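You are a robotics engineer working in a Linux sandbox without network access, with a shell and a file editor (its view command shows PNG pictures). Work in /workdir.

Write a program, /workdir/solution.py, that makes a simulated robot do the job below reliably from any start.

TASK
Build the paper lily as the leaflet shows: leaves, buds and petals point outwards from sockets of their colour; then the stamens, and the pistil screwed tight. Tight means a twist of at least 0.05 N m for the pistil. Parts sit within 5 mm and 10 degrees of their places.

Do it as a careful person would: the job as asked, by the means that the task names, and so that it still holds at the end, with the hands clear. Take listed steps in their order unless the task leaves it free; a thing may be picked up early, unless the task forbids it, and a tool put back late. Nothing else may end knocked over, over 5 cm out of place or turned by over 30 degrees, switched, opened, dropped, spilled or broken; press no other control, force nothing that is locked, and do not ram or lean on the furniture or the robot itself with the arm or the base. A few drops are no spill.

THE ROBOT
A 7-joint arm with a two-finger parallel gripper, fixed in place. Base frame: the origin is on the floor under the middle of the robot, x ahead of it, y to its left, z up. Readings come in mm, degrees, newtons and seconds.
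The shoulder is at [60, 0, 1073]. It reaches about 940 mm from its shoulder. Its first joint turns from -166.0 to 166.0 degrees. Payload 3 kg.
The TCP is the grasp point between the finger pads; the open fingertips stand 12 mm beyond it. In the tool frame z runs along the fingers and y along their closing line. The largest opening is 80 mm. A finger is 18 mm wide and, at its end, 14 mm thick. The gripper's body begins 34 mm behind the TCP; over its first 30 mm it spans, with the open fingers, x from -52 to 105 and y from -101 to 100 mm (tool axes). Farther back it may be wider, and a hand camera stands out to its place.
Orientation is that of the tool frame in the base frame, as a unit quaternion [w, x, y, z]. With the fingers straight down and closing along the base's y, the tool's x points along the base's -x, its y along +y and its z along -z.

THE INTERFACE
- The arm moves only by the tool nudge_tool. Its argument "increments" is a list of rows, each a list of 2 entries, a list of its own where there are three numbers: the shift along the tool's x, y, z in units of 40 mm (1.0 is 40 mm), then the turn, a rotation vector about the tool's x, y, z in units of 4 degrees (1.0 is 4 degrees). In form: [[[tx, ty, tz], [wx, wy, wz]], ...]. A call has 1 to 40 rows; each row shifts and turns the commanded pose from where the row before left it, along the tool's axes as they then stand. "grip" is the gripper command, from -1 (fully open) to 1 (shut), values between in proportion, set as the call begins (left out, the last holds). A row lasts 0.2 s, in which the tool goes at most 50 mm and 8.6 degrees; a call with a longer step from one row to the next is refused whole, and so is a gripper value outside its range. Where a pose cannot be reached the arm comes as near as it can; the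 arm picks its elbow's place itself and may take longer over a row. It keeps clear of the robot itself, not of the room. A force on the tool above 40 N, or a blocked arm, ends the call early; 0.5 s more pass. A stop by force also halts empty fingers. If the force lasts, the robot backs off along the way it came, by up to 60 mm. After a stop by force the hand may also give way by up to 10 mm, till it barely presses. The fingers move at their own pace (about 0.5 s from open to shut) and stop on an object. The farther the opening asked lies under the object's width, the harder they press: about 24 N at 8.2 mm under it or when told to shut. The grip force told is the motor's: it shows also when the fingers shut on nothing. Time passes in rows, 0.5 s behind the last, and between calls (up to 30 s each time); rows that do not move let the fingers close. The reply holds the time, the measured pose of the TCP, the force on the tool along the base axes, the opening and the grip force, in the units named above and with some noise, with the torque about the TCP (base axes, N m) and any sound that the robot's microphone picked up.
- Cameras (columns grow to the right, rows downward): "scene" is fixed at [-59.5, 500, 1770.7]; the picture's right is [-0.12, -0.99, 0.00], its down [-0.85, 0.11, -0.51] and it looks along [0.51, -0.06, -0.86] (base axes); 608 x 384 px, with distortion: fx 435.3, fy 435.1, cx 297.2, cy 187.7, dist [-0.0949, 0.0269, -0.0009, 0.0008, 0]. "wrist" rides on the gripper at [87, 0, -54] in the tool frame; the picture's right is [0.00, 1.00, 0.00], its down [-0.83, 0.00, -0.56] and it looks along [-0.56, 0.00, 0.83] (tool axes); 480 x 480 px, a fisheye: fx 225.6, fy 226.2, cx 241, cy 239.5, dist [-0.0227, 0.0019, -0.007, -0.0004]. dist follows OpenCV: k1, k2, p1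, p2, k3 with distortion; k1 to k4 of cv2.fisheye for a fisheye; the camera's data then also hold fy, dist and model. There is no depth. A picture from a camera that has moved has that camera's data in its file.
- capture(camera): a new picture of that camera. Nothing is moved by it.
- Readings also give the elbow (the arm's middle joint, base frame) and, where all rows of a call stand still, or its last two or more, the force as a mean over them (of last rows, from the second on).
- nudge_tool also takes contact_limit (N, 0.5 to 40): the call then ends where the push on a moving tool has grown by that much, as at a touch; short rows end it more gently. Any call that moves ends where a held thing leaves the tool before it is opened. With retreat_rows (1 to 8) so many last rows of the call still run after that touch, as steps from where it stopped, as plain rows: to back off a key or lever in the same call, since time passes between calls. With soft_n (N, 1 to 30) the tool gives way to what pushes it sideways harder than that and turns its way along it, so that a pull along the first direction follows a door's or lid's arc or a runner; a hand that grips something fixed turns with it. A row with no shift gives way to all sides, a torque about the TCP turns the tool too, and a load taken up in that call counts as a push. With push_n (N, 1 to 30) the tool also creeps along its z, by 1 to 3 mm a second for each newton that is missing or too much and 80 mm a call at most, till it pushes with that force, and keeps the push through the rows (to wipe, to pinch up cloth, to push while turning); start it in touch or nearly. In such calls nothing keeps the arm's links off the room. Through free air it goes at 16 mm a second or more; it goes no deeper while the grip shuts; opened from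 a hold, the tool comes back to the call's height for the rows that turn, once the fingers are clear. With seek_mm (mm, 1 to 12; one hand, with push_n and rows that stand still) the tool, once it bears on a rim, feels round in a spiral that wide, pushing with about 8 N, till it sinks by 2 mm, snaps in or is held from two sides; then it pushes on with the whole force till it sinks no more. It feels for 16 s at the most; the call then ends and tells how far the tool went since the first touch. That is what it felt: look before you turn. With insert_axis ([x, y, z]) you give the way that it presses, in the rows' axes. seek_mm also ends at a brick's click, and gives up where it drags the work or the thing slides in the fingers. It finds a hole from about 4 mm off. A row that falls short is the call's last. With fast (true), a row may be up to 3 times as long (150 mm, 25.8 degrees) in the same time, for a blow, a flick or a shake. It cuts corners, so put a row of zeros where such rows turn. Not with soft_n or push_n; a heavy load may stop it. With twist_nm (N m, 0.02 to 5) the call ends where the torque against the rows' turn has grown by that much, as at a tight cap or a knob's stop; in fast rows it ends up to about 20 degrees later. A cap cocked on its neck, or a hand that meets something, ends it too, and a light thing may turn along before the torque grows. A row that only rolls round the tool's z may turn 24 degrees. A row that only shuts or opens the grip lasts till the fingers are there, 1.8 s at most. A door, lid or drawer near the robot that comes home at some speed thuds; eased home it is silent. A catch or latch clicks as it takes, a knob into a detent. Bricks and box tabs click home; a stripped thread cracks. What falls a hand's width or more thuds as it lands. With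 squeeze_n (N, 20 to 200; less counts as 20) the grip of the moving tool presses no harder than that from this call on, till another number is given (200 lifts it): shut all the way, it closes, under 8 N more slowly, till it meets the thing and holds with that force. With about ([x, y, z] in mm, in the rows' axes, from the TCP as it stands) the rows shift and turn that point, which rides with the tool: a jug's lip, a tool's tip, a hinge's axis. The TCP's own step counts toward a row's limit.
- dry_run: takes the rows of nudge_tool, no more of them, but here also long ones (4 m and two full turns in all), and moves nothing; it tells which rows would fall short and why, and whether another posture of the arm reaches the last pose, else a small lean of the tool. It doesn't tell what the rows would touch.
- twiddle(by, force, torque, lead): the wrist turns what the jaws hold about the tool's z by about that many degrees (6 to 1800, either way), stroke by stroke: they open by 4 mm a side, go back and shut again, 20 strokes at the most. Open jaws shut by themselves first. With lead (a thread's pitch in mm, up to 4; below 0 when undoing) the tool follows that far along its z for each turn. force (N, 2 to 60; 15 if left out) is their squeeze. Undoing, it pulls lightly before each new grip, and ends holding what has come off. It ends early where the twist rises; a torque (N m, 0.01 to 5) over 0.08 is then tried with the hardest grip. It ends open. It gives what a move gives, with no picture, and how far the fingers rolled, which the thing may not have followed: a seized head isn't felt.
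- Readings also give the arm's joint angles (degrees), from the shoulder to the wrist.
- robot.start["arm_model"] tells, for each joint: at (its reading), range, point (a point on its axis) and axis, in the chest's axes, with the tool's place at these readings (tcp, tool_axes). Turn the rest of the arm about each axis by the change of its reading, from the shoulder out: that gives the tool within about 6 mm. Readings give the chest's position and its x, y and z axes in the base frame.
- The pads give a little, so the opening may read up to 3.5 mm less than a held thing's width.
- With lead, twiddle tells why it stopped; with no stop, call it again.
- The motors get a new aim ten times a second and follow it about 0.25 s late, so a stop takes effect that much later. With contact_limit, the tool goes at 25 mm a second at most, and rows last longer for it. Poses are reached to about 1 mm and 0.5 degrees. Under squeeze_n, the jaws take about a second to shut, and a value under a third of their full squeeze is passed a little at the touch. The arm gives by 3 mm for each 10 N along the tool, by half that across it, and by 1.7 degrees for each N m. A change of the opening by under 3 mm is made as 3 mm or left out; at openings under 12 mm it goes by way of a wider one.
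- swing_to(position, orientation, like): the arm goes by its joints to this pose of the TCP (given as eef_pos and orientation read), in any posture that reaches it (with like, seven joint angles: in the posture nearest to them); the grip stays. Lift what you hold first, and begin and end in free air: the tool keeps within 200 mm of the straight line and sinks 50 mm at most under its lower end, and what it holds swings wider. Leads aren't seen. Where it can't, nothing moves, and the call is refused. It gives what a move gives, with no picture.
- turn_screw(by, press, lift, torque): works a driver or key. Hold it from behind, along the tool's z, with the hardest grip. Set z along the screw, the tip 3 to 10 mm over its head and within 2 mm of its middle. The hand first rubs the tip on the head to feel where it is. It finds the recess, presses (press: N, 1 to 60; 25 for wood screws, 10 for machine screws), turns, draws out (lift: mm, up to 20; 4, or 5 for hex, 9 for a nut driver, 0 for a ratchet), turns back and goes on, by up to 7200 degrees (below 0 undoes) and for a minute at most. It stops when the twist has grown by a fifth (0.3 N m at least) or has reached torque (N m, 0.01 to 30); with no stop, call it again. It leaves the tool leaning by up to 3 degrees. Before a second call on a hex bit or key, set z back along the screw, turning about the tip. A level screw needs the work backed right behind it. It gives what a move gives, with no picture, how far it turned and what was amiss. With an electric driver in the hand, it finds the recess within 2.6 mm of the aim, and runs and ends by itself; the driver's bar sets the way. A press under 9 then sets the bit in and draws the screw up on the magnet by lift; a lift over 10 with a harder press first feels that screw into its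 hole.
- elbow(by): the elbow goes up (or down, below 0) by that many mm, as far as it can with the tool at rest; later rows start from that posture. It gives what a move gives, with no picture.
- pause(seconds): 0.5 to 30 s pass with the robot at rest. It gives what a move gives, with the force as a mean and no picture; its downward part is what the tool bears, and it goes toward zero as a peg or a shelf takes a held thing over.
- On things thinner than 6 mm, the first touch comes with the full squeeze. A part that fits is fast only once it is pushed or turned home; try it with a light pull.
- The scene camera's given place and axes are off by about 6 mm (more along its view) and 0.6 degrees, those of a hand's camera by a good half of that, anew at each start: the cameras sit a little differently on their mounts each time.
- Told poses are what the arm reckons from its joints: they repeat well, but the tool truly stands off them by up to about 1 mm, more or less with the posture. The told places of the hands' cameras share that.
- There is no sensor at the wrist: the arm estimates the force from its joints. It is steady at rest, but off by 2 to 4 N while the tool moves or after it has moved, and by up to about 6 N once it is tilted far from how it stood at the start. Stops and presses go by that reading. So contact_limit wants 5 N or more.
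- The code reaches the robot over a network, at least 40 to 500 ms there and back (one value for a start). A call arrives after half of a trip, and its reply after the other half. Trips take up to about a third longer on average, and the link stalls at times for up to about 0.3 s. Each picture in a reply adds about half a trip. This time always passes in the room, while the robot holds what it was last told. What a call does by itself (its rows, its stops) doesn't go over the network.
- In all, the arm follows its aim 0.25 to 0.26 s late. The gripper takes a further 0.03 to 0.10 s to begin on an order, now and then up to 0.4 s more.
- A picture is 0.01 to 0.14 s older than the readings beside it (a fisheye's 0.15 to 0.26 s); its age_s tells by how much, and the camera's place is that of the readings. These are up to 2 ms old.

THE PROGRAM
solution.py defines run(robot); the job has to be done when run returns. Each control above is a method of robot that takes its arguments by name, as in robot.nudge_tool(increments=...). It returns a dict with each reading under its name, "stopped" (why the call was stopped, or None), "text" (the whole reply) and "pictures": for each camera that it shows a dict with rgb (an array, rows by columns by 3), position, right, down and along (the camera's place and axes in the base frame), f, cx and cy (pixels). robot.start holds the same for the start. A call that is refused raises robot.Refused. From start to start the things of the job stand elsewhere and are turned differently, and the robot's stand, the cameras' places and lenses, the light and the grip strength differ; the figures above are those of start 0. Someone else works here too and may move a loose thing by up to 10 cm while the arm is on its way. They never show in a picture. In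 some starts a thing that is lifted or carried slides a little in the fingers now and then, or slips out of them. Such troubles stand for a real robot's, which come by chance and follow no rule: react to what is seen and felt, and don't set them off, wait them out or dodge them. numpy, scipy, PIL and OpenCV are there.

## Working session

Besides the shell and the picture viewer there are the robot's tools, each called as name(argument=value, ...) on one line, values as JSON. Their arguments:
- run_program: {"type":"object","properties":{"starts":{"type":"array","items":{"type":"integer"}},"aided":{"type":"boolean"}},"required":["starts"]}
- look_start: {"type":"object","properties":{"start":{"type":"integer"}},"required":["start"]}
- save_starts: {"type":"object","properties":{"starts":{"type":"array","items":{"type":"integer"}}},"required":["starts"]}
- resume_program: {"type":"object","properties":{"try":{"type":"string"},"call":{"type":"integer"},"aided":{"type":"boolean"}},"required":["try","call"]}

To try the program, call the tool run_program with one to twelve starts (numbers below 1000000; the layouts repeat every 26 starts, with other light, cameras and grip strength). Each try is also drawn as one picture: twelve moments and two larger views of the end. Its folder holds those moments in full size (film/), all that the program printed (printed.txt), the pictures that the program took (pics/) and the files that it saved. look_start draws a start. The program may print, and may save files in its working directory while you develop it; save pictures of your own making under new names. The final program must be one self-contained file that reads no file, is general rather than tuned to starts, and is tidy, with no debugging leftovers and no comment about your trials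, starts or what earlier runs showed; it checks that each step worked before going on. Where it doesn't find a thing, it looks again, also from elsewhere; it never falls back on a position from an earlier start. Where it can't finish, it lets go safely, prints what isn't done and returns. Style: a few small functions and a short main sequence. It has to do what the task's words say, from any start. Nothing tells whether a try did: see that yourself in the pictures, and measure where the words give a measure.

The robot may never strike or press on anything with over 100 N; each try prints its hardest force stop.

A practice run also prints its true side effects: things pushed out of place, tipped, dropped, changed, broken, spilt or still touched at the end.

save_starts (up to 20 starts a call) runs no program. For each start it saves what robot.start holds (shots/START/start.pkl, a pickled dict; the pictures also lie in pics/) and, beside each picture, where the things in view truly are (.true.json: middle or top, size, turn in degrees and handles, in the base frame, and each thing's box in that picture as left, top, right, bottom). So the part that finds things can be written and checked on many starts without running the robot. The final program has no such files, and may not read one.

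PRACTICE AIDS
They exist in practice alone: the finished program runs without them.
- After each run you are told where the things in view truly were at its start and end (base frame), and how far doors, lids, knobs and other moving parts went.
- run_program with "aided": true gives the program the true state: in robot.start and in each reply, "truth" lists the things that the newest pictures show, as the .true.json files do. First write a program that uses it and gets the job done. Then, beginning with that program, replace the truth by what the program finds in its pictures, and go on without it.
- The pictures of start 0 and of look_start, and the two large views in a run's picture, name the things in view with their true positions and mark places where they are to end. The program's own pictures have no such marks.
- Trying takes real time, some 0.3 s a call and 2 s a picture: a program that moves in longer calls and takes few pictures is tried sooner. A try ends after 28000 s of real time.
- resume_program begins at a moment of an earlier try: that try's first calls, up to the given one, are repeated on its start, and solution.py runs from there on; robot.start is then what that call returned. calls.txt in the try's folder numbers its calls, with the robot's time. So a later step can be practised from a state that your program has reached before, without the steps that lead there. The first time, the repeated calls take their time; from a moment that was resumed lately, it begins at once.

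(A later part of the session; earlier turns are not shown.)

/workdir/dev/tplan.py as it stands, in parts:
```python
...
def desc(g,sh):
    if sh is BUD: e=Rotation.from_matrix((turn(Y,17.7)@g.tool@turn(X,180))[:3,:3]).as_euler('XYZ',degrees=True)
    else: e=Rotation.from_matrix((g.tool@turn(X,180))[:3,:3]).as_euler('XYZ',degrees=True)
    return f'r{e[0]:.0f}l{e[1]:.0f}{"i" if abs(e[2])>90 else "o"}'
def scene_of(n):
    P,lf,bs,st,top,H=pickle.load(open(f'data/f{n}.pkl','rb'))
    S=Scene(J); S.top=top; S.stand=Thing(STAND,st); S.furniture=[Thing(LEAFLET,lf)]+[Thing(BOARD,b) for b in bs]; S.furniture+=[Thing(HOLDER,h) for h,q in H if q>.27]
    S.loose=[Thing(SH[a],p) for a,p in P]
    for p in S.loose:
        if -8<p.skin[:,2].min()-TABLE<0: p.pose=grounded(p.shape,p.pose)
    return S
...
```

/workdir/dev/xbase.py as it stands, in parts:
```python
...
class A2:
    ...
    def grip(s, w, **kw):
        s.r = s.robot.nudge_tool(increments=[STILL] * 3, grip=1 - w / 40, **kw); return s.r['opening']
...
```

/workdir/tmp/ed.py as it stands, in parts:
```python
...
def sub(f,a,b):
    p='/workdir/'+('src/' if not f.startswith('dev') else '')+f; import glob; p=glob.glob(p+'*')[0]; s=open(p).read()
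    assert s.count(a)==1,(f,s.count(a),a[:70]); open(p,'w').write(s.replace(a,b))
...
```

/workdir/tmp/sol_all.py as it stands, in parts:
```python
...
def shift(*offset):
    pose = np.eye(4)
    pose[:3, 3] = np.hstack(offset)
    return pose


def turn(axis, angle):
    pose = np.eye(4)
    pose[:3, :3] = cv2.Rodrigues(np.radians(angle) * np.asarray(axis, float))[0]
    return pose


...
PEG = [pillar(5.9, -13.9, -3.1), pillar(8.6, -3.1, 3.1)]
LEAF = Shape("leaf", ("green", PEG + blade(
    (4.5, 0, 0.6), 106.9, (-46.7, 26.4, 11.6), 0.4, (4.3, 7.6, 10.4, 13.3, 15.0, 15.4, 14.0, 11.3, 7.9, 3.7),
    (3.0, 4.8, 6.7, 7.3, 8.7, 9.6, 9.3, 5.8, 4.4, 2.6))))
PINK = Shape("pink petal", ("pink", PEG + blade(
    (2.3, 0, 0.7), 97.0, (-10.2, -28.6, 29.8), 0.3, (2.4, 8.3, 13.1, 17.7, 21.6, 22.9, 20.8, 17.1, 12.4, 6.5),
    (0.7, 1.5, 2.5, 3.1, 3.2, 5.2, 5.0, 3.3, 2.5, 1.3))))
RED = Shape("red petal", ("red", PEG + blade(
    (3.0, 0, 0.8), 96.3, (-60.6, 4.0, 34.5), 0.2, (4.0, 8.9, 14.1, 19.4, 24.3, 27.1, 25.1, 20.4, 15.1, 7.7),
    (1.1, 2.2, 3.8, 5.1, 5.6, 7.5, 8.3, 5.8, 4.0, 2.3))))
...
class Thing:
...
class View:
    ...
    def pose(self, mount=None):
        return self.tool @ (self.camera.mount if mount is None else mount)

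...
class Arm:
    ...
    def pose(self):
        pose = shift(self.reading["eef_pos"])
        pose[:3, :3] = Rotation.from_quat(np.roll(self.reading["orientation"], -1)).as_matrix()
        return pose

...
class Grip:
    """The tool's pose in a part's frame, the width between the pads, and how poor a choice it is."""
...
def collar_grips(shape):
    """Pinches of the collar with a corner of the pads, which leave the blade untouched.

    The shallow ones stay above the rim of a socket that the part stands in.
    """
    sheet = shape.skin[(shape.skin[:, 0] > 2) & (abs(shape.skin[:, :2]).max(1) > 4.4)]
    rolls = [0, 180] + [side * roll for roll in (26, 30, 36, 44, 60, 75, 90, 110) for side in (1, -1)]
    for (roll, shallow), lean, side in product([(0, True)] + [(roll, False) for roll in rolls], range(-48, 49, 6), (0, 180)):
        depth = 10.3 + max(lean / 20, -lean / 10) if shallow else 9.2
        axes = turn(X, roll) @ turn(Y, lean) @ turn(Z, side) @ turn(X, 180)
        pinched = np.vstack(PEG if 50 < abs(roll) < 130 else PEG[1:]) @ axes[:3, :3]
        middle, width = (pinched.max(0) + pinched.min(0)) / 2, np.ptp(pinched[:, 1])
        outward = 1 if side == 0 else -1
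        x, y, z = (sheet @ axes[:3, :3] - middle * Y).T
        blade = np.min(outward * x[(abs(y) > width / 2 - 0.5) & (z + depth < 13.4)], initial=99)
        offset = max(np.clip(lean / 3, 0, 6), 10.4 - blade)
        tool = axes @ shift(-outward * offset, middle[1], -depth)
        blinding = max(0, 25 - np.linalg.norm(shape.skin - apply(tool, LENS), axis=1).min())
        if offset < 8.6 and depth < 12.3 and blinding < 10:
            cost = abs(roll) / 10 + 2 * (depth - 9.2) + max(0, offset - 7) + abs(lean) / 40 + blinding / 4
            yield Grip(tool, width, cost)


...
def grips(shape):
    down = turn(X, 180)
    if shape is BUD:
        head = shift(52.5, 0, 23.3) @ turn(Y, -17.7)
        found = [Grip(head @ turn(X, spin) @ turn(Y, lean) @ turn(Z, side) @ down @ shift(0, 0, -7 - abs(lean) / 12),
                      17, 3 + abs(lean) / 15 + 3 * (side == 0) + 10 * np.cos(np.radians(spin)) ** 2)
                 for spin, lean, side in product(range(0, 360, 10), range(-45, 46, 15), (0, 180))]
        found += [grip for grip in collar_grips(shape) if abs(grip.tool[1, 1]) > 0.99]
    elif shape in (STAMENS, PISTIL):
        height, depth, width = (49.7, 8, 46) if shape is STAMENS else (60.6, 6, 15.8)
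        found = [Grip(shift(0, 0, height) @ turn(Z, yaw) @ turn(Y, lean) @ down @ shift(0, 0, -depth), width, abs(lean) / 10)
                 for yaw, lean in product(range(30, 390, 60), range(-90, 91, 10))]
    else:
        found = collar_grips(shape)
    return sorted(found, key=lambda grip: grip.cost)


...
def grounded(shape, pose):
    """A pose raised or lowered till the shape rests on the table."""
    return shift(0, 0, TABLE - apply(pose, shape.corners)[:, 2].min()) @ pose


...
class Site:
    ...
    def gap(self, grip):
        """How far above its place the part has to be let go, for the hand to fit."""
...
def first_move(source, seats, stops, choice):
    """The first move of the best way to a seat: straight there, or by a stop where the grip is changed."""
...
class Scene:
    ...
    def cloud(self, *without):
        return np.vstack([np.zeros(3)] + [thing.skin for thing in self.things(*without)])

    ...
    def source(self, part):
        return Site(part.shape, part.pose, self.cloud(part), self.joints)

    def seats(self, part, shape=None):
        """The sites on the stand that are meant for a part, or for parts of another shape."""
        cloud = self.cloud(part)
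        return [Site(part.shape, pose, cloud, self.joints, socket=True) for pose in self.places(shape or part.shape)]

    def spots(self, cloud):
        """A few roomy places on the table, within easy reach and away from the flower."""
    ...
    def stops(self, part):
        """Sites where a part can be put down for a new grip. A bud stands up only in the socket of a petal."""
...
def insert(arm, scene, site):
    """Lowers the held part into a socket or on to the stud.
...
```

```bash
cd /workdir; cat src/p7_job.py; cat dev/tail.py; cat tmp/only.py; cat sm lg
```

```text
# ---------------------------------------------------------------- making room

def clear(arm, scene, taken_up):
    """Sets aside the loose parts that would lie under or close beside what taken_up(shape) stands for."""
    def in_the_way(part):
        if np.linalg.norm(part.middle - scene.stand.pose[:3, 3]) > 280:
            return False
        ghost = thinned(np.vstack([taken_up(part.shape) + 6 * way for way in (X, -X, Y, -Y, -Z)]), 3)
        source = Site(part.shape, part.pose, np.vstack([scene.cloud(part), ghost]), arm.joints)
        return cKDTree(ghost).query(part.skin)[0].min() < 6 or not best_move(source, list(scene.rests(part)), grips(part.shape)).grip
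    for _ in range(10):
        part = next(filter(in_the_way, scene.loose), None)
        if part:
            views = inspect(arm, scene, part)
            if in_the_way(part):
                carry(arm, scene, part, views, best_move(scene.source(part), list(scene.rests(part)), part.grips))


def clear_flower(arm, scene):
    """Makes room for the flower: each part has to be free once those that go on before it are mounted."""
    order = list(SEATS)
    clear(arm, scene, lambda shape: scene.finished(order[:order.index(shape)]))


def handicap(scene, pose):
    """How awkward the leaves' seats are for the arm with the stand in a pose."""
    furniture = np.vstack([thing.skin for thing in scene.furniture])
    if gap_in_plan(apply(pose, STAND.corners), furniture) < 5:
        return np.inf
    cloud, total = np.vstack([furniture, apply(pose, STAND.skin)]), 0
    for seat in SEATS[LEAF]:
        site = Site(LEAF, pose @ seat, cloud, scene.joints, socket=True)
        flat = (grip for grip in grips(LEAF) if grip.cost < 1.5 and site.put(grip) < np.inf and site.reachable(grip))
        total += min((site.strain(grip) for grip in flat), default=10)
    return total


def shift_stand(arm, scene, home):
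    """Sets the stand a little nearer and turns it a little, if the arm cannot serve all its sockets otherwise."""
    if handicap(scene, scene.stand.pose) < 10:
        return
    inward = -heading(azimuth(home[:3, 3] - SHOULDER))
    goal = min((shift(turn(Z, side)[:3, :3] @ inward * distance) @ home @ turn(Z, angle)
                for distance, side, angle in product((20, 42), (0, 40, -40), (0, 13, -13, 26, -26))),
               key=lambda pose: handicap(scene, pose) + apart(home, pose).sum() / 100)
    clear(arm, scene, lambda shape: apply(goal, STAND.skin))
    cloud = thinned(scene.cloud(scene.stand), 6)
    pinches = [turn(Z, yaw) @ shift(0, 1.5, 108.5) @ downward(side) for yaw in (0, 120, 240) for side in (0, 180)]
    pinch = next((pinch for pinch in pinches if all(
        slack(pose @ pinch, 62, cloud) > 5 and within_reach(arm, pose @ pinch, cloud)
        for pose in (scene.stand.pose, goal))), None)
    if pinch is None:
        return
    arm.open(62)
    travel(arm, scene, shift(0, 0, 50) @ scene.stand.pose @ pinch)
    if refine(STAND, scene.stand.pose, [arm.look()], (1.5, 1))[1] < 0.3 or arm.glide(
            scene.stand.pose @ pinch, step=4, contact_limit=8):
        raise Trouble("the stand is not under the fingers")
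    arm.shut(40)
    arm.glide(shift(0, 0, 4) @ arm.aim, shift(0, 0, 4) @ goal @ pinch, goal @ pinch, step=2, rest=2)
    scene.move_stand(arm.pose @ inverse(pinch))
    arm.open(62)
    arm.go(shift(0, 0, 50) @ arm.aim, step=10)
    locate_stand(arm, scene)


# ---------------------------------------------------------------- the job

def advance(arm, scene, shape):
    """Looks at the handiest part of a shape, and makes the next move with it unless it is in its seat."""
    if not scene.spare(shape):
        gather(scene, sweep(arm, scene), True)
    if not scene.spare(shape):
        raise Trouble(f"no {shape.name} is to be seen")
    part = min(scene.spare(shape), key=lambda part: (
        part.doubt != SOCKETED, len(part.barred) // 3, np.linalg.norm(part.middle - arm.pose[:3, 3])))
    views = inspect(arm, scene, part)
    if scene.sits(part):
        return scene.mount(part)
    seats = scene.seats(part)
    carry(arm, scene, part, views, first_move(scene.source(part), seats, scene.stops(part), part.grips), seats)


def mount_all(arm, scene, shape):
    for _ in range(10 + 5 * len(SEATS[shape])):
        persist(advance, arm, scene, shape)
        if not scene.missing(shape):
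            return
    raise Trouble(f"the {shape.name} does not get to its seat")


def tighten(arm, scene):
    """Screws the pistil down till the twist rises, and once more to be sure of it."""
    pistil = scene.mounted[-1]
    inspect(arm, scene, pistil)
    cloud = thinned(scene.cloud(), 6)
    tools = (placed(downward(azimuth(pistil.middle - SHOULDER) + swivel), apply(pistil.pose, 67 * Z))
             for swivel in (0, 45, -45, 90, -90, 180))
    tool = next((tool for tool in tools if within_reach(arm, tool, cloud)), None)
    if tool is None:
        raise Trouble("the pistil is out of reach")
    arm.open(30)
    travel(arm, scene, shift(0, 0, HOVER) @ tool)
    arm.settle(tool, contact_limit=8)
    stops = 0
    for _ in range(6):
        stops = stops + 1 if "torque" in (arm.call("twiddle", by=720, force=15, torque=0.08, lead=1) or "") else 0
        if stops == 2:
            break
    arm.aim = arm.pose
    arm.open(30)
    arm.go(shift(0, 0, HOVER) @ arm.aim, step=10)
    if stops < 2:
        raise Trouble("the pistil does not get tight")


def free_hand(arm, scene):
    """Gets the hand empty and clear after a step went wrong."""
    if arm.held and arm.opening < 3:
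        give_up(arm, scene, grounded(arm.held.shape, arm.pose @ arm.held.pose))
    arm.glide(shift(0, 0, 30) @ arm.aim, step=10)
    if arm.held:
        put(arm, scene, [])


def persist(step, arm, scene, *arguments):
    """Does a step, and starts it anew whenever it goes wrong."""
    for attempt in range(10):
        try:
            if attempt:
                free_hand(arm, scene)
            if attempt and scene.stand:
                locate_stand(arm, scene)
            return step(arm, scene, *arguments)
        except Trouble as trouble:
            reason = trouble
    raise reason


def run(robot):
    arm = Arm(robot)
    scene = Scene(arm.joints)
    try:
        persist(survey, arm, scene)
        with suppress(Trouble):
            persist(shift_stand, arm, scene, scene.stand.pose)
            persist(clear_flower, arm, scene)
        for shape in SEATS:
            mount_all(arm, scene, shape)
        persist(tighten, arm, scene)
    except Trouble as trouble:
        left = [f"{scene.missing(shape)} x {shape.name}" for shape in SEATS if scene.missing(shape)]
        print(f"Stopped: {trouble}. Not done: {', '.join(left + ['tightening the pistil'])}.")
    with suppress(Trouble):
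        free_hand(arm, scene)


# ======== development hooks (not part of the final program)
import pickle as _pk, time as _time, traceback as _tb, sys as _sys
_L = open('log.txt', 'w'); _V = []; _F = []; _S = {'n': 0, 'arm': None, 'depth': 0, 'scene': None}; _t0 = _time.process_time()
def _eul(p): return ' '.join('%.1f' % v for v in np.r_[p[:3, 3], Rotation.from_matrix(p[:3, :3]).as_euler('ZYX', degrees=True)])
def _v(a): return ' '.join('%.1f' % v for v in np.ravel(a))
def _log(*a):
    print('c%d' % _S['n'], '  ' * _S['depth'], *a, file=_L, flush=True)
def _desc(g, sh):
    e = Rotation.from_matrix(((turn(Y, 17.7) if sh is BUD else np.eye(4)) @ g.tool @ turn(X, 180))[:3, :3]).as_euler('XYZ', degrees=True)
    return 'r%.0fl%.0f%s' % (e[0], e[1], 'i' if abs(e[2]) > 90 else 'o')
_call = Arm.call
def _c(self, control, **k):
    _S['n'] += 1; _S['arm'] = self
    r = _call(self, control, **k)
    snd = [l for l in self.reading['text'].split('\n') if 'sound' in l.lower() or 'heard' in l.lower()]
    if snd: _log('SOUND', snd)
    if r or 'squeeze_n' in k or control != 'nudge_tool':
        _log(control, {a: b for a, b in k.items() if a in ('contact_limit', 'squeeze_n', 'by')}, 'op %.1f g%.0f' % (self.opening, self.reading['gripper_force']), 'F', _v(self.reading['contact_force']), (r or '')[:90] if control != 'twiddle' else (r, _v(self.pose[:3, 3]), self.reading['text'][:300]))
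    return r
Arm.call = _c
_look = Arm.look
def _l(self):
    v = _look(self); _S['n'] += 1; v.n = len(_V)
    _V.append(dict(rgb=v.rgb, tool=v.tool, opening=v.opening, mount=self.camera.mount, call=_S['n'], angles=self.angles)); return v
Arm.look = _l
_vi = View.__init__
def _i(self, camera, rgb, tool, opening): _vi(self, camera, rgb, tool, opening); self.rgb = rgb
View.__init__ = _i
_refine = refine
def refine(shape, pose, views, doubt=(6, 10), reaches=(6, 4, 3, 2, 1.5), frame=np.eye(4)):
    p, q = _refine(shape, pose, views, doubt, reaches, frame); who = _sys._getframe(1)
    while who.f_code.co_name.startswith('<'): who = who.f_back
    who = who.f_code.co_name
    if who not in ('search', 'find_holders', 'find_stand', 'find_furniture', 'track'): _fit(who, shape, pose, p, q, views, frame)
    _S['q'] = _S.get('q', [])[-1:] + [q]
    return p, q
def _fit(who, shape, pose, p, q, views, frame, extra=''):
    _log('f%d' % len(_F), who, shape.name, 'v', *[v.n for v in views], 'q %.2f' % q + extra, 'd', _v(difference(pose, p)))
    _F.append((shape.name, frame @ pose, frame @ p, [v.n for v in views], q, who))
_track = track
def track(shape, pose, views, doubt, frame=np.eye(4)):
    p, q = _track(shape, pose, views, doubt, frame)
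    _fit(_sys._getframe(1).f_code.co_name, shape, pose, p, q, views, frame, ' (%.2f %.2f)' % tuple(_S['q'])); return p, q
_search = search
def search(shape, spot, views):
    p, q = _search(shape, spot, views); _fit('search', shape, shift(spot), p, q, views, np.eye(4)); return p, q
def _wrap(name, before=None, after=None):
    f = globals().get(name)
    if f is None: return
    def g(*a, **k):
        if before: _log(name, before(*a, **k))
        _S['depth'] += 1
        try: r = f(*a, **k)
        finally: _S['depth'] -= 1
        if after: _log(name, '->', after(r, *a, **k))
        return r
    globals()[name] = g
_ti = Trouble.__init__
def _tr(self, *a): _ti(self, *a); _log('TROUBLE', *a); _S.setdefault('tr', []).append('c%d %s' % (_S['n'], str(a[0])[:60]))
Trouble.__init__ = _tr
def _site(s): return '%s(%s)' % ('socket' if s.socket else 'table%d' % s.cost, _eul(s.pose))
def _snap(scene):
    if scene.stand: _S.setdefault('scenes', []).append((_S['n'], [(k, t.shape.name, t.pose.copy()) for k in ('furniture', 'loose', 'mounted') for t in getattr(scene, k)] + [('stand', 'stand', scene.stand.pose.copy())], scene.top))
    return ''
_wrap('advance', lambda arm, sc, sh: '=== %s m%d cpu%d' % (sh.name, len(sc.mounted), _time.process_time() - _t0) + _snap(sc))
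_wrap('inspect', None, lambda r, arm, sc, p: p.shape.name + ' ' + _eul(p.pose) + ' r%d low %.1f' % (radius(p.middle), p.skin[:, 2].min() - TABLE) + _snap(sc))
_wrap('carry', lambda arm, sc, p, v, m, *a: 'none' if not m.grip else '%.1f %s %s gap %.1f' % (m.cost, _desc(m.grip, p.shape), _site(m.target), m.target.gap(m.grip)))
_glide = Arm.glide
def _g(self, *goals, **k):
    r = _glide(self, *goals, **k)
    if r == 'the arm fell short' or 'push_n' in k: _log('PUSH' if 'push_n' in k else 'SHORT', _v(difference(goals[-1], self.pose)), 'z %.1f' % (self.pose[2, 3] - TABLE), 'F', _v(self.reading['contact_force']), 'st %d' % stretch(goals[-1]), *([self.angles.round().astype(int), self.reading['text'][:160].replace('\n', '|')] if r else []))
    return r
Arm.glide = _g
_wrap('take_hold', None, lambda r, arm, sc, p, g: 'held-plan ' + _v(difference(inverse(g.tool), arm.held.pose)))
_wrap('insert', lambda arm, sc, s: _site(s) + ' gap %.1f' % s.gap(held_grip(arm)) + _snap(sc))
_wrap('let_go', lambda arm, sc, p: 'off ' + _v(difference(p, arm.pose @ arm.held.pose)))
_wrap('lay', lambda arm, sc, s, *a: _site(s))
for _n in ('free_hand', 'swing_over', 'seek', 'drag', 'clear', 'shift_stand', 'tighten', 'gather'): _wrap(_n, lambda *a: '')
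_wrap('free_way', None, lambda r, *a: _v(r))
_wrap('locate_stand', None, lambda r, arm, sc: _eul(sc.stand.pose))
_wrap('survey', None, lambda r, arm, sc, *a: 'stand %s r%d loose %d' % (_eul(sc.stand.pose), radius(sc.stand.pose[:3, 3]), len(sc.loose)) + _snap(sc))
_si = Scene.__init__
def _s(self, *a): _si(self, *a); _S['scene'] = self
Scene.__init__ = _s
_run = run
def run(robot):
    try: _run(robot)
    except Exception: _log(_tb.format_exc()); print(_tb.format_exc()[-400:])
    sc = _S['scene']; _snap(sc)
    print('mounted', len(sc.mounted), 'calls', _S['n'], 'cpu %d' % (_time.process_time() - _t0), 'troubles', len(_S.get('tr', [])), _S.get('tr', [])[:4])
    _pk.dump(dict(views=_V, fits=_F, scenes=_S['scenes'], start=dict(robot.start)), open('dump.pkl', 'wb'))
def _run(robot):
    arm = Arm(robot); scene = Scene(arm.joints); survey(arm, scene)
    cloud = scene.cloud(); plan = cKDTree(cloud[:, :2])
    cand = FLOOR_PLAN[footprint(FLOOR_PLAN[scene.top], -130) & (abs(radius(FLOOR_PLAN) - 620) < 90)][::7]
    spot = cand[plan.query(cand[:, :2])[0].argmax()]; print('spot', spot, plan.query(spot[:2])[0]); side = azimuth(spot - SHOULDER)
    arm.open(12); base = None
    for roll, lean in [(0, 0), (20, 0), (30, 0), (36, 0), (45, 0), (60, 0), (-30, 0), (-36, 0), (-45, 0), (36, 18), (36, -18), (-36, 18), (-36, -18), (0, 45), (0, 55), (0, 65), (0, -35)]:
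        tool = downward(side, lean) @ turn(X, roll) if not roll else turn(heading(side), roll) @ downward(side, lean)
        low = [(c @ tool[2, :3]).min() for c, _, _ in hand(12)]
        tool = placed(tool, spot + (TABLE - min(low)) * Z)
        try:
            travel(arm, scene, shift(0, 0, 20) @ tool); arm.settle(shift(0, 0, 8) @ tool)
            r = arm.glide(shift(0, 0, -16) @ tool, step=1, contact_limit=7, rest=2)
            p = arm.pose; low = [(c @ p[2, :3]).min() + p[2, 3] - TABLE for c, _, _ in hand(12)]
            print(roll, lean, 'tcp %.1f' % (p[2, 3] - TABLE), 'fingers %.1f palm %.1f (%d)' % (min(low[:6]), min(low[6:]), np.argmin(low[6:])), 'stop' if r else '-', 'T', _v(arm.reading['ft_torque']))
            arm.go(shift(0, 0, 25) @ arm.aim)
        except Trouble as t: print(roll, lean, t)
#!/bin/bash
# sm run from to : summary
W=${W:-120} ./lg $1 $2 $3 "carry|regrip|held-plan|TROUBLE|let_go|inspect ->|===|cl[0-9]|swing|drag|free_way| lay |insert|SOUND|SHORT|PUSH${4:+|$4}" | sed 's/ petal//; s/take_hold -> //; s/ -0\.0/ 0/g; s/ 0\.0/ 0/g; s/\([0-9][0-9]\)\.[0-9]/\1/g; s/advance === //; s/inspect -> /@/'
#!/bin/bash
# lg run from to [pattern]
awk -v a=$2 -v b=$3 '{n=substr($1,2)+0} n>=a && n<=b' /workdir/runs/$1/log.txt | sed 's/  */ /g; s/: the force on the tool changed.*//; s/nudge_tool //; s/{.contact_limit.: \([0-9]*\)}/cl\1/; s/{.squeeze_n.: \([0-9]*\)}/sq\1/' | grep -E "${4:-.}" | cut -c1-${W:-140}
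```

```bash
cd /workdir; cat src/p2_vision.py
```

```text
# ---------------------------------------------------------------- pictures

# Typical values of log(blue / green) and log(red / green) under white light.
HUES = {"table": [(0.11, -0.13), (0.0, -0.13)], "white": [(0, 0), (-0.08, 0.04)],
        "wood": [(-0.2, 0.05), (-0.22, 0.16), (-0.38, 0.2)], "yellow": [(-0.5, 0.03), (-0.7, 0.1)],
        "green": [(-0.55, -0.4), (-0.3, -0.3)], "lime": [(-0.38, -0.13), (-0.22, -0.12)],
        "pink": [(0.11, 0.11), (0.18, 0.35), (0, 0.25)], "red": [(0.22, 0.7), (0, 0.6)],
        "orange": [(-0.42, 0.45), (-0.25, 0.35)]}
# How far each hue speaks for a colour.
COLOURS = {"table": {"table": 1}, "wood": {"wood": 1}, "stone": {"white": 1}, "crimson": {"red": 1},
           "orange": {"orange": 1, "pink": 0.8, "red": 0.6, "wood": 0.3}, "green": {"green": 1, "lime": 0.8}, "lime": {"lime": 1, "green": 0.9, "yellow": 0.4},
           "yellow": {"yellow": 1, "lime": 0.4}, "pink": {"pink": 1, "white": 0.5},
           "red": {"red": 1, "pink": 0.6, "white": 0.35}, "blush": {"pink": 1, "red": -2}}


@lru_cache
def palette(colour):
    """How much each chroma looks like a colour, as a table."""
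    chromas = np.moveaxis(np.mgrid[-64:64, -64:64], 0, -1) / 50
    nearness = {name: sum(np.exp(-((chromas - hue) ** 2).sum(-1) / 0.007) for hue in hues)
                for name, hues in HUES.items()}
    likeness = sum(share * nearness[name] for name, share in COLOURS[colour].items()) / sum(nearness.values())
    return likeness.astype(np.float32)


def lookup(layer, pixels):
    flat = np.float32(pixels).reshape(-1, pixels.shape[-2], 2)
    return cv2.remap(layer, flat, None, cv2.INTER_LINEAR).reshape(pixels.shape[:-1] + layer.shape[2:])


class Camera:
    """The fisheye on the wrist."""
    NEAREST = 21  # it shows nothing that is closer

    def __init__(self, picture, tool):
        self.focus, self.centre = np.array([[picture["f"], picture["fy"]], [picture["cx"], picture["cy"]]])
        self.lens = [*picture["dist"][::-1], 1]
        told = shift(picture["position"])
        told[:3, :3] = Rotation.from_matrix(np.c_[picture["right"], picture["down"], picture["along"]]).as_matrix()
        self.mount = inverse(tool) @ told
        white = np.median(picture["rgb"][420:460, 200:280], axis=(0, 1))  # the gripper's body
        self.gain = np.float32(white[1] / white)
        rows, columns = np.indices(picture["rgb"].shape[:2])
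        self.open = np.float32(np.hypot(columns - self.centre[0], rows - self.centre[1]) < self.focus[0])

    def pixels(self, points):
        """Where points in the camera's frame show."""
        across = np.hypot(points[..., 0], points[..., 1]) + 1e-9
        angle = np.minimum(np.arctan2(across, points[..., 2]), 1.5)
        return points[..., :2] * (angle * np.polyval(self.lens, angle ** 2) / across)[..., None] * self.focus + self.centre

    def outline(self, shape, pose):
        """Points on the borders between a shape's colours: their places on it, normals and colours."""
        pixels = self.pixels(apply(pose, shape.corners))
        fine = (pixels - pixels.min(0) + 4) * 3
        drawing = np.zeros(np.int32(fine.max(0)[::-1] + 13), np.uint8)
        sides, first = [], 0
        for index, piece in enumerate(shape.pieces):
            hull = first + cv2.convexHull(np.float32(fine[first:first + len(piece)]), returnPoints=False)[:, 0]
            cv2.fillConvexPoly(drawing, np.int32(fine[hull] * 16), int(shape.groups[index]), 8, 4)
            sides.append(np.c_[hull, np.roll(hull, -1), np.full(len(hull), index)])
            first += len(piece)
        starts, ends, owners = np.vstack(sides).T
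        runs = fine[ends] - fine[starts]
        lengths = np.linalg.norm(runs, axis=1) + 1e-9
        marks = np.arange(1, lengths.sum(), 5)
        side = np.searchsorted(np.cumsum(lengths), marks)
        share = (1 - (np.cumsum(lengths)[side] - marks) / lengths[side])[:, None]
        normals = runs[side, ::-1] * (1, -1) / lengths[side, None]
        probes = np.int32(fine[starts[side]] + runs[side] * share + np.multiply.outer([-3, -1, 2, 6], normals) + 0.5)
        inside = drawing[probes[..., 1], probes[..., 0]] == shape.groups[owners[side]]
        points = shape.corners[starts[side]] * (1 - share) + shape.corners[ends[side]] * share
        keep = inside[0] & inside[1] & ~inside[2] & ~inside[3] & (apply(pose, points)[:, 2] > self.NEAREST)
        return points[keep], normals[keep], shape.colours[owners[side]][keep]


class View:
    """A picture with the pose of the tool that took it."""

    def __init__(self, camera, rgb, tool, opening):
        self.camera, self.tool, self.opening = camera, tool, opening
        image = rgb * camera.gain
        self.image = np.where(rgb > 250, np.maximum(image, image[..., 1:2]), image)
        logs = np.log(cv2.GaussianBlur(self.image, (0, 0), 0.7) + 12)
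        self.chroma = np.uint8(np.clip((logs[..., [2, 0]] - logs[..., 1:2]) * 50 + 64.5, 0, 127))
        self.layers = {"dark": np.clip((160 - self.image.mean(-1)) / 120, 0, 1)}
        self.unexplained = camera.open.copy()

    @cached_property
    def visible(self):
        mask = self.camera.open.copy()
        self.blot(mask, screen(self.opening), self.tool)
        return mask

    def pose(self, mount=None):
        return self.tool @ (self.camera.mount if mount is None else mount)

    def pixels(self, points):
        return self.camera.pixels(apply(inverse(self.pose()), points))

    def blot(self, mask, pieces, pose):
        """Clears what these pieces cover in a mask."""
        for piece in pieces:
            hull = cv2.convexHull(np.int32(self.pixels(apply(pose, piece)) + 0.5))
            cv2.fillConvexPoly(mask, hull, 0)
            cv2.polylines(mask, [hull], True, 0, 2)

    def behind(self, things, height=0):
        """This view without what some things cover, as far as they lie above a height."""
        view = copy(self)
        view.visible = self.visible.copy()
        for thing in things:
            pieces = [piece for piece in thing.shape.pieces if apply(thing.pose, piece)[:, 2].mean() > height]
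            view.blot(view.visible, pieces, thing.pose)
        return view

    def layer(self, colour):
        if colour not in self.layers:
            self.layers[colour] = palette(colour)[self.chroma[..., 0], self.chroma[..., 1]]
        return self.layers[colour]

    def edges(self, shape, pose, reach):
        """For points on a shape's outline, the edge within reach: points, normals, edge pixels and weights."""
        points, normals, colours = self.camera.outline(shape, pose)
        pixels = self.camera.pixels(apply(pose, points))
        seen = self.camera.open if shape.name == "pads" else self.visible
        keep = lookup(seen, np.r_[pixels, [[0, 0]]])[:-1] > 0.99
        points, normals, colours, pixels = points[keep], normals[keep], colours[keep], pixels[keep]
        if not len(points):
            return points, normals, pixels, np.zeros(0)
        steps = np.arange(-reach - 2.5, reach + 2.6, 0.5)
        lines = pixels[:, None] + normals[:, None] * steps[:, None]
        image, likeness = lookup(self.image, lines), np.zeros(lines.shape[:2])
        for colour in set(colours):
            likeness[colours == colour] = lookup(self.layer(colour), lines[colours == colour])
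        slope = np.linalg.norm(image[:, 6:-4] - image[:, 4:-6], axis=2)
        drop = np.clip((likeness[:, :-10] + likeness[:, 2:-8] - likeness[:, 8:-2] - likeness[:, 10:]) / 1.2, 0.02, 1)
        merit = slope * drop * np.exp(-0.5 * (steps[5:-5] / reach) ** 2)
        rows, best = np.arange(len(points)), merit.argmax(1)
        for _ in range(2):
            best = np.clip(best, 1, slope.shape[1] - 2)
            before, top, after = (slope[rows, best + step] for step in (-1, 0, 1))
            offset = steps[5:-5][best] + np.clip((before - after) / np.minimum(before - 2 * top + after, -1e-6) / 4, -1, 1)
            best = best + np.argmax([before, top, after], 0) - 1
        return points, normals, pixels + normals * offset[:, None], np.clip(merit.max(1) / 10, 0, 1)


# ---------------------------------------------------------------- fitting shapes to pictures

def align(scene, doubt, reaches):
    """Finds the unknowns with which the outlines lie on the edges, and the share of outline that does.

    scene(unknowns) lists (view, shape, pose in the camera); doubt tells how far each unknown may be from 0.
    """
    unknowns = np.zeros(len(doubt))
    for reach in reaches:
        found = [view.edges(shape, pose, reach) for view, shape, pose in scene(unknowns)]
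        sure = np.concatenate([weights for *_, weights in found])
        share = np.concatenate([np.full(len(weights), 25 / max(len(weights), 25)) for *_, weights in found])

        def misses(values):
            return np.concatenate([((view.camera.pixels(apply(pose, points)) - targets) * normals).sum(1)
                                   for (view, _, pose), (points, normals, targets, _) in zip(scene(values), found)])

        miss = misses(unknowns)
        slopes = np.transpose([misses(unknowns + step) - miss for step in np.diag(doubt) / 1000]) * 1000
        change, noise = np.zeros(len(doubt)), 0.25 * reach
        for _ in range(4):
            weighted = slopes.T * sure * share / (noise ** 2 + (miss + slopes @ change) ** 2)
            change = -np.linalg.solve(weighted @ slopes + np.eye(len(doubt)), weighted @ miss + unknowns / doubt)
        unknowns = unknowns + change * doubt
    return unknowns, (sure / (1 + misses(unknowns) ** 4)).sum() / max(len(sure), 30)


def refine(shape, pose, views, doubt=(6, 10), reaches=(6, 4, 3, 2, 1.5), frame=np.eye(4)):
    """The pose near a given one that fits the views best, and how well it does."""
    def scene(twist):
        return [(view, shape, inverse(view.pose()) @ frame @ twisted(pose, twist)) for view in views]
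    twist, quality = align(scene, np.repeat(doubt, 6 // len(doubt)), reaches)
    return twisted(pose, twist), quality


def track(shape, pose, views, doubt, frame=np.eye(4)):
    """The fit close to a known pose, unless one farther off is clearly better."""
    near = refine(shape, pose, views, doubt, (5, 3, 2, 1.5), frame)
    far = refine(shape, pose, views, np.multiply(doubt, 6), (16, 12, 8, 5, 3, 2, 1.5), frame)
    return far if far[1] > max(near[1] + 0.08, 0.4) else near


def calibrate(camera, views, stand=None):
    """Finds how the camera really sits, from the pads and, if given, from the stand."""
    mount = camera.mount

    def scene(unknowns):
        moved = twisted(mount, unknowns[:6])
        seen = [(view, pads(view.opening), inverse(moved)) for view in views[:3]]
        return seen + [(view, STAND, inverse(view.pose(moved)) @ twisted(stand.pose, unknowns[6:]))
                       for view in views if stand]
    reaches = (5, 3, 2, 1.5, 1.5) if stand else (16, 12, 8, 5, 3, 2, 1.5)
    unknowns, _ = align(scene, np.r_[4, 4, 4, 0.4, 0.4, 0.4, 4, 4, 1, 0.2, 0.2, 5], reaches)
    camera.mount = twisted(mount, unknowns[:6])
    if stand:
        stand.pose = twisted(stand.pose, unknowns[6:])


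def agreement(shape, poses, views):
    """For many poses, the share of a shape that shows in its own colours, less the share that does not."""
    points, normals, colours = shape.probes
    total = 0
    for view in views:
        local = inverse(view.pose()) @ poses
        spots = points @ local[:, :3, :3].transpose(0, 2, 1) + local[:, None, :3, 3]
        pixels = view.camera.pixels(spots)
        facing = abs(np.einsum("pnd,pd->pn", normals @ local[:, :3, :3].transpose(0, 2, 1), spots[:, 0]))
        area = facing / np.linalg.norm(spots[:, :1], axis=2) * lookup(view.visible, pixels)
        for colour in set(colours):
            own = colours == colour
            total += (area[:, own] * (2 * lookup(view.layer(colour), pixels[:, own]) - 0.8)).sum(1)
    return total / len(views)


# What gives each part away: a patch's place on it, colour and size, and the heights at which it may be.
MARKS = {RED: ((50, 0, 22), "crimson", 12, (12, 24, 40)), PINK: ((50, 0, 18), "blush", 12, (12, 24, 40)),
         LEAF: ((54, 0, 18), "green", 12, (12, 24, 40)), BUD: ((55, 0, 24), "yellow", 8, (9, 20, 32, 45)),
         PISTIL: ((0, 0, 60), "lime", 3, (8, 17, 60, 70)), STAMENS: ((0, 0, 9), "lime", 3, (9, 18))}


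def search(shape, spot, views):
    """The best pose of a part whose mark lies about a spot, in any attitude, and how well it fits."""
    random, from_mark = np.random.default_rng(0), shift(np.negative(MARKS[shape][0]))
    attitudes = list(product(range(0, 360, 15), (-15, 15), range(0, 360, 30)))
    poses = np.tile(shift(spot), (len(attitudes), 1, 1))
    poses[:, :3, :3] = Rotation.from_euler("ZYX", attitudes, degrees=True).as_matrix()
    poses = poses[np.argsort(-agreement(shape, poses @ from_mark, views))[:40]]
    for size in np.geomspace(1, 0.2, 9):
        trials = np.repeat(poses, 12, 0)
        noise = random.normal(size=(len(trials), 6)) * size * (np.arange(len(trials)) % 12 > 0)[:, None]
        trials[:, :3, :3] = Rotation.from_rotvec(noise[:, 3:] * 0.2).as_matrix() @ trials[:, :3, :3]
        trials[:, :3, 3] += noise[:, :3] * 4
        scores = agreement(shape, trials @ from_mark, views).reshape(-1, 12)
        poses = trials.reshape(-1, 12, 4, 4)[np.arange(len(scores)), scores.argmax(1)]
    starts = []
    for pose in poses[np.argsort(-scores.max(1))]:
        if len(starts) < 5 and all(apart(pose, other)[1] > 20 for other in starts):
            starts.append(pose)
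    if shape in (STAMENS, PISTIL):
        starts += [shift(spot) @ turn(Z, yaw) for yaw in (0, 20, 40)]
    poses, qualities = zip(*(refine(shape, pose @ from_mark, views, reaches=(4, 3, 2, 1.5)) for pose in starts))
    best = np.argmax(qualities + agreement(shape, np.array(poses), views))
    return poses[best], qualities[best]


# ---------------------------------------------------------------- the table from above

CELL = 4
FLOOR_PLAN = np.moveaxis(np.mgrid[-200:1150:CELL, -450:1100:CELL, 0:1][..., 0], 0, -1).astype(float)


def plan_view(views, height, *colours):
    """Maps of how much the views agree on each colour at a height above the table."""
    totals, weights = 0, 1e-12
    for view in views:
        points = apply(inverse(view.pose()), FLOOR_PLAN + (TABLE + height) * Z)
        pixels = view.camera.pixels(points)
        weight = lookup(view.visible, pixels) / (points ** 2).sum(-1) ** 1.5
        totals = totals + weight * [lookup(view.layer(colour) * view.unexplained, pixels) for colour in colours]
        weights = weights + weight
    return totals / weights


def cell_of(points):
    cells = np.int32((points - FLOOR_PLAN[0, 0])[..., :2] / CELL + 0.5)
    return tuple(np.clip(cells, 0, np.subtract(FLOOR_PLAN.shape[:2], 1)).T)


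def footprint(points, margin):
    """The cells under the hull of some points, widened by a margin."""
    cells = np.zeros(FLOOR_PLAN.shape[:2], np.uint8)
    cv2.fillConvexPoly(cells, cv2.convexHull(np.int32((points - FLOOR_PLAN[0, 0])[:, 1::-1] / CELL + 0.5)), 1)
    if margin < 0:
        return ndimage.distance_transform_edt(cells) * CELL > -margin
    return ndimage.distance_transform_edt(1 - cells) * CELL <= margin


def peak(values):
    return np.unravel_index(values.argmax(), values.shape)


def scan(shape, contrast, yaws):
    """The flat pose in which a shape's rim has most contrast inside and least outside."""
    best, centre = [], np.array([70, 70])
    for yaw in yaws:
        corners = apply(turn(Z, yaw), shape.corners) + FLOOR_PLAN[tuple(centre)]
        inner, body, outer = (1.0 * footprint(corners, margin)[:141, :141] for margin in (-16, 0, 16))
        scores = cv2.filter2D(contrast, -1, 2 * body - inner - outer, borderType=cv2.BORDER_CONSTANT)
        best.append((scores.max(), yaw, peak(scores)))
    _, yaw, cell = max(best)
    return shift(FLOOR_PLAN[cell] + TABLE * Z) @ turn(Z, yaw)


def nearest(views, spot, count=4):
    """The views that show a spot best."""
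    def remoteness(view):
        hidden = 1 - lookup(view.visible, view.pixels(spot + box((-25, -25, 0), (25, 25, 0)))).mean()
        return np.linalg.norm(view.pose()[:3, 3] - spot) + 500 * hidden
    return sorted(views, key=remoteness)[:count]


def find_furniture(views):
    """The table top as a map, the leaflet and the boards."""
    table, white = plan_view(views, 0, "table", "stone")
    labels, _ = ndimage.label(ndimage.binary_opening(table > 0.6, iterations=3))
    top = footprint(FLOOR_PLAN[labels == np.bincount(labels[labels > 0]).argmax()], 0)
    leaflet, boards = Thing(LEAFLET, scan(LEAFLET, (white - table) * top, range(0, 180, 3))), []
    table, wood = plan_view(views, 10, "table", "wood")
    for _ in range(2):
        pose = scan(BOARD, (wood - table) * top, range(0, 180, 3))
        boards.append(Thing(BOARD, refine(BOARD, pose, nearest(views, pose[:3, 3]), (4, 4, 0.1, 0.01, 0.01, 2))[0]))
        wood[footprint(boards[-1].skin, 0)] = 0
    return top, leaflet, boards


def find_stand(flower, views, area):
    """The pose of the stand, with all that is mounted on it, and how well it fits."""
    table, wood = plan_view(views, 22, "table", "wood")
    pose = scan(STAND, (1 - 2 * table - wood) * area, [0])
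    close = nearest(views, pose[:3, 3])
    fits = [refine(flower, pose @ turn(Z, yaw), close, (4, 4, 1, 0.1, 0.1, 15)) for yaw in range(0, 360, 30)]
    return max(fits, key=lambda fit: fit[1])


def find_holders(views, board):
    """The empty wooden sockets on a board, by their dark holes."""
    dark = plan_view(views, 20, "dark")[0]
    contrast = (dark - ndimage.median_filter(dark, 7)) * footprint(board.skin, -14)
    peaks = (contrast == ndimage.maximum_filter(contrast, 7)) & (contrast > 0.22)
    fits = [refine(HOLDER, placed(board.pose, spot + (TABLE + 24.1) * Z), nearest(views, spot + TABLE * Z),
                   (3, 3, 0.5, 0.01, 0.01, 0.01), (3, 2, 1.5)) for spot in FLOOR_PLAN[peaks]]
    return [Thing(HOLDER, pose) for pose, quality in fits if quality > 0.24]


def find_parts(shape, count, views, area):
    """Up to so many loose parts of one shape within an area of the map."""
    _, colour, size, heights = MARKS[shape]
    votes = np.array([ndimage.gaussian_filter(plan_view(views, height, colour)[0] * area, size / CELL)
                      for height in heights])
    fits = []
    for _ in range(count + 4):
        level, *cell = peak(votes)
        if votes[level][tuple(cell)] < 0.08 or sum(quality > 0.75 for _, quality in fits) == count:
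            break
        spot = FLOOR_PLAN[tuple(cell)] + (TABLE + heights[level]) * Z
        pose, quality = search(shape, spot, nearest(views, spot))
        votes[:, footprint(spot[None], 2 * size + 8)] = 0
        if quality > 0.4 and all(np.linalg.norm(apply(pose - other, shape.middle)) > 15 for other, _ in fits):
            fits.append((pose, quality))
            votes[:, footprint(apply(pose, shape.corners), 8)] = 0
    parts = [Thing(shape, pose) for pose, _ in sorted(fits, key=lambda fit: -fit[1])[:count]]
    for view, part in product(views, parts):
        view.blot(view.unexplained, shape.pieces, part.pose)
    return parts
```

```bash
cd /workdir; ./mk; ls runs | tail -30; cat dev/tplan.py; cat tmp/ed.py; cat dev/show.py | head -50
```

```text
1686 solution.py
020_start9
021_start11
021_start6
021_start7
021_start8
021_start9
022_start9
023_start9
024_start9
025_start9
026_start9
027_start1
027_start11
027_start4
027_start6
027_start8
027_start9
028_start10
029_start6
030_start26
030_start27
030_start29
030_start30
030_start32
030_start34
030_start35
030_start37
031_start32
031_start34
032_start37
from lib import *
SH={s.name:s for s in MARKS}
J=Joints(pickle.load(open('shots/0/start.pkl','rb')))
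def desc(g,sh):
    if sh is BUD: e=Rotation.from_matrix((turn(Y,17.7)@g.tool@turn(X,180))[:3,:3]).as_euler('XYZ',degrees=True)
    else: e=Rotation.from_matrix((g.tool@turn(X,180))[:3,:3]).as_euler('XYZ',degrees=True)
    return f'r{e[0]:.0f}l{e[1]:.0f}{"i" if abs(e[2])>90 else "o"}'
def scene_of(n):
    P,lf,bs,st,top,H=pickle.load(open(f'data/f{n}.pkl','rb'))
    S=Scene(J); S.top=top; S.stand=Thing(STAND,st); S.furniture=[Thing(LEAFLET,lf)]+[Thing(BOARD,b) for b in bs]; S.furniture+=[Thing(HOLDER,h) for h,q in H if q>.27]
    S.loose=[Thing(SH[a],p) for a,p in P]
    for p in S.loose:
        if -8<p.skin[:,2].min()-TABLE<0: p.pose=grounded(p.shape,p.pose)
    return S
if __name__=='__main__':
  for n in [int(a) for a in sys.argv[1:]]:
    t0=time.time(); S=scene_of(n); txt=''
    for sh in list(SEATS)[:4]:
        txt+=f' |{sh.name[:3]}'
        for p in [p for p in S.loose if p.shape is sh]:
            txt+=' ['
            for k in range(4):
                seats=S.seats(p); m=first_move(S.source(p),seats,S.stops(p),p.grips)
                if not m.grip: txt+='D r%d'%radius(p.pose[:3,3]); p.pose=seats[0].pose; break
                p.pose=m.target.pose
                txt+=f'{desc(m.grip,sh)}>{"" if m.target in seats else "S" if m.target.socket else "T%d_"%m.target.cost}{m.target.gap(m.grip):.0f} '
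                if m.target in seats: break
            txt=txt.strip()+']'; S.loose.remove(p); S.mounted.append(p)
            p.pose=p.pose@turn(Y,4)
    print(n,round(time.time()-t0),txt,flush=True)
import re,sys
def sub(f,a,b):
    p='/workdir/'+('src/' if not f.startswith('dev') else '')+f; import glob; p=glob.glob(p+'*')[0]; s=open(p).read()
    assert s.count(a)==1,(f,s.count(a),a[:70]); open(p,'w').write(s.replace(a,b))
def fn(f,name,new):
    """replace a top-level def (or a method, if name starts with spaces)"""
    import glob; p=glob.glob('/workdir/src/'+f+'*')[0]; s=open(p).read(); ind=name[:len(name)-len(name.lstrip())]
    m=re.search(r'^%sdef %s\(.*?(?=\n+%s\S|\n+\S|\Z)'%(ind,name.strip(),ind),s,re.S|re.M); assert m,name
    open(p,'w').write(s[:m.start()]+new.strip('\n')+s[m.end():]+('\n' if m.end()==len(s) else ''))
from lib import *
SHP={s.name:s for s in [*MARKS,STAND,HOLDER,BOARD,LEAFLET]}; SHP['flower']=STAND
def load(run):
    d=pickle.load(open('/workdir/runs/'+run+'/dump.pkl','rb')); s=d['start']
    def view(i):
        v=d['views'][i]; cam=Camera(s['pictures']['wrist'],tool_of(s)); cam.mount=v['mount']
        return View(cam,v['rgb'],v['tool'],v['opening'])
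    return d,view
def scene_at(d,call):
    n,things,top=[s for s in d['scenes'] if s[0]<=call][-1]
    S=Scene(Joints(d['start'])); S.top=top
    for k,name,p in things:
        if k=='stand': S.stand=Thing(STAND,p)
        else: getattr(S,k).append(Thing(SHP[name],p))
    return S
def sheet(ims,cols,name='tmp/a.png'):
    while len(ims)%cols: ims.append(ims[0]*0)
    cv2.imwrite('/workdir/'+name,np.vstack([np.hstack(ims[i:i+cols]) for i in range(0,len(ims),cols)]))
if __name__=='__main__':
    d,view=load(sys.argv[1]); ims=[]; size=int(os.environ.get('S',330))
    for a in sys.argv[2:]:
        if a[0]=='v': ims.append(cv2.resize(d['views'][int(a[1:])]['rgb'][...,::-1],(size,size),interpolation=cv2.INTER_AREA)); cv2.putText(ims[-1],a,(3,14),0,.5,(0,0,255),1); continue
        f,_,k=a[1:].partition('.'); name,p0,p,vs,q,who=d['fits'][int(f)]
        for i in ([vs[int(k)]] if k else vs):
            ims.append(draw(view(i),[(SHP[name],p)],size,pad=int(os.environ.get('P',24)))); cv2.putText(ims[-1],f'f{f} v{i} {who} {q:.2f}',(3,14),0,.5,(0,0,255),1)
    sheet(ims,min(len(ims),int(os.environ.get('C',4))))
```

View /workdir/start0/pics/000_scene.png

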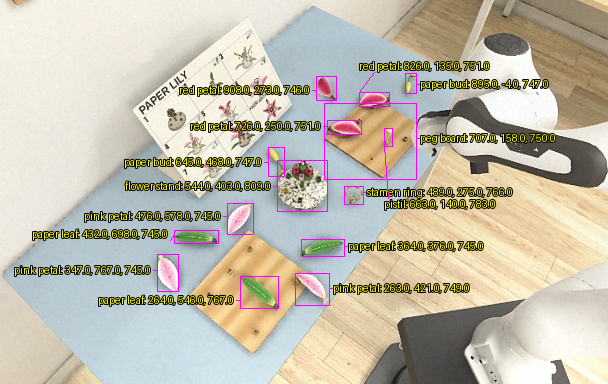

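```bash
cd /workdir; cp -r src tmp/src_v3; cat > tmp/e.py <<'EOF'
from ed import *
sub('p4','''    rolls = [0, 180] + [side''','''    rolls = [0] + [side''')
sub('p4','''@lru_cache
def grips(shape):''','''def peg_grips():
    """Pinches of the peg alone, for a part that lies upside down."""
    for lean, side in product(range(-60, 61, 10), (0, 180)):
        axes = turn(Y, lean) @ turn(Z, side)
        depth = 13 - (PEG[1] @ axes[:3, 2]).min()
        yield Grip(axes @ shift((-9 * Z @ axes[:3, 0]), 0, -depth), 5.9, 12 + abs(lean) / 20)


@lru_cache
def grips(shape):''')
sub('p4','''        found = collar_grips(shape)
''','''        found = [*collar_grips(shape), *peg_grips()]
''')
EOF
cd tmp && python3 e.py && cd .. && ./mk && cat > tmp/t1.py <<'EOF'
import sys; sys.path.insert(0,'/workdir/dev')
from tplan import *
S=scene_of(0)
spot=list(S.spots(S.cloud()))[0]; print(spot)
for sh,pitch in ((PINK,-19.5),(LEAF,-16),(RED,-22)):
    txt=''
    for yaw in range(0,360,60):
        p=Thing(sh,grounded(sh,shift(spot)@turn(Z,yaw)@turn(Y,pitch)@turn(X,178)@shift(-sh.middle))); S.loose.append(p)
        t0=time.time(); seats=S.seats(p); m=first_move(S.source(p),seats,S.stops(p),p.grips); S.loose.remove(p)
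        txt+=' z%.0f '%p.pose[2,3]+('none' if not m.grip else f'{desc(m.grip,sh)}>T{m.target.cost:.0f}_{m.target.gap(m.grip):.0f} tz{(m.target.pose@m.grip.tool)[2,2]:.2f}')+' %.0fs|'%(time.time()-t0)
    print(sh.name,txt)
EOF
./py tmp/t1.py
```

```text
1694 solution.py
[ 80. 658.   0.]
pink petal  z748 r180l0o>T5_0 tz-0.94 3s| z748 r180l0o>T5_0 tz-0.94 3s| z748 r180l0o>T5_0 tz-0.94 3s| z748 r180l0o>T5_0 tz-0.94 3s| z748 r180l0o>T5_0 tz-0.94 3s| z748 r180l0o>T5_0 tz-0.94 3s|
leaf  z748 r180l0o>T5_0 tz-0.96 4s| z748 r180l0o>T5_0 tz-0.96 4s| z748 r180l0o>T5_0 tz-0.96 4s| z748 r180l0o>T5_0 tz-0.96 4s| z748 r180l0o>T5_0 tz-0.96 3s| z748 r180l0o>T5_0 tz-0.96 3s|
red petal  z755 r180l-10i>T9_0 tz-0.03 4s| z755 r180l-10i>T9_0 tz-0.03 4s| z755 r180l-10i>T9_0 tz-0.03 4s| z755 r180l-10i>T9_0 tz-0.03 4s| z755 r-180l0i>T9_7 tz0.14 3s| z755 r-180l0i>T9_7 tz0.14 3s|
```

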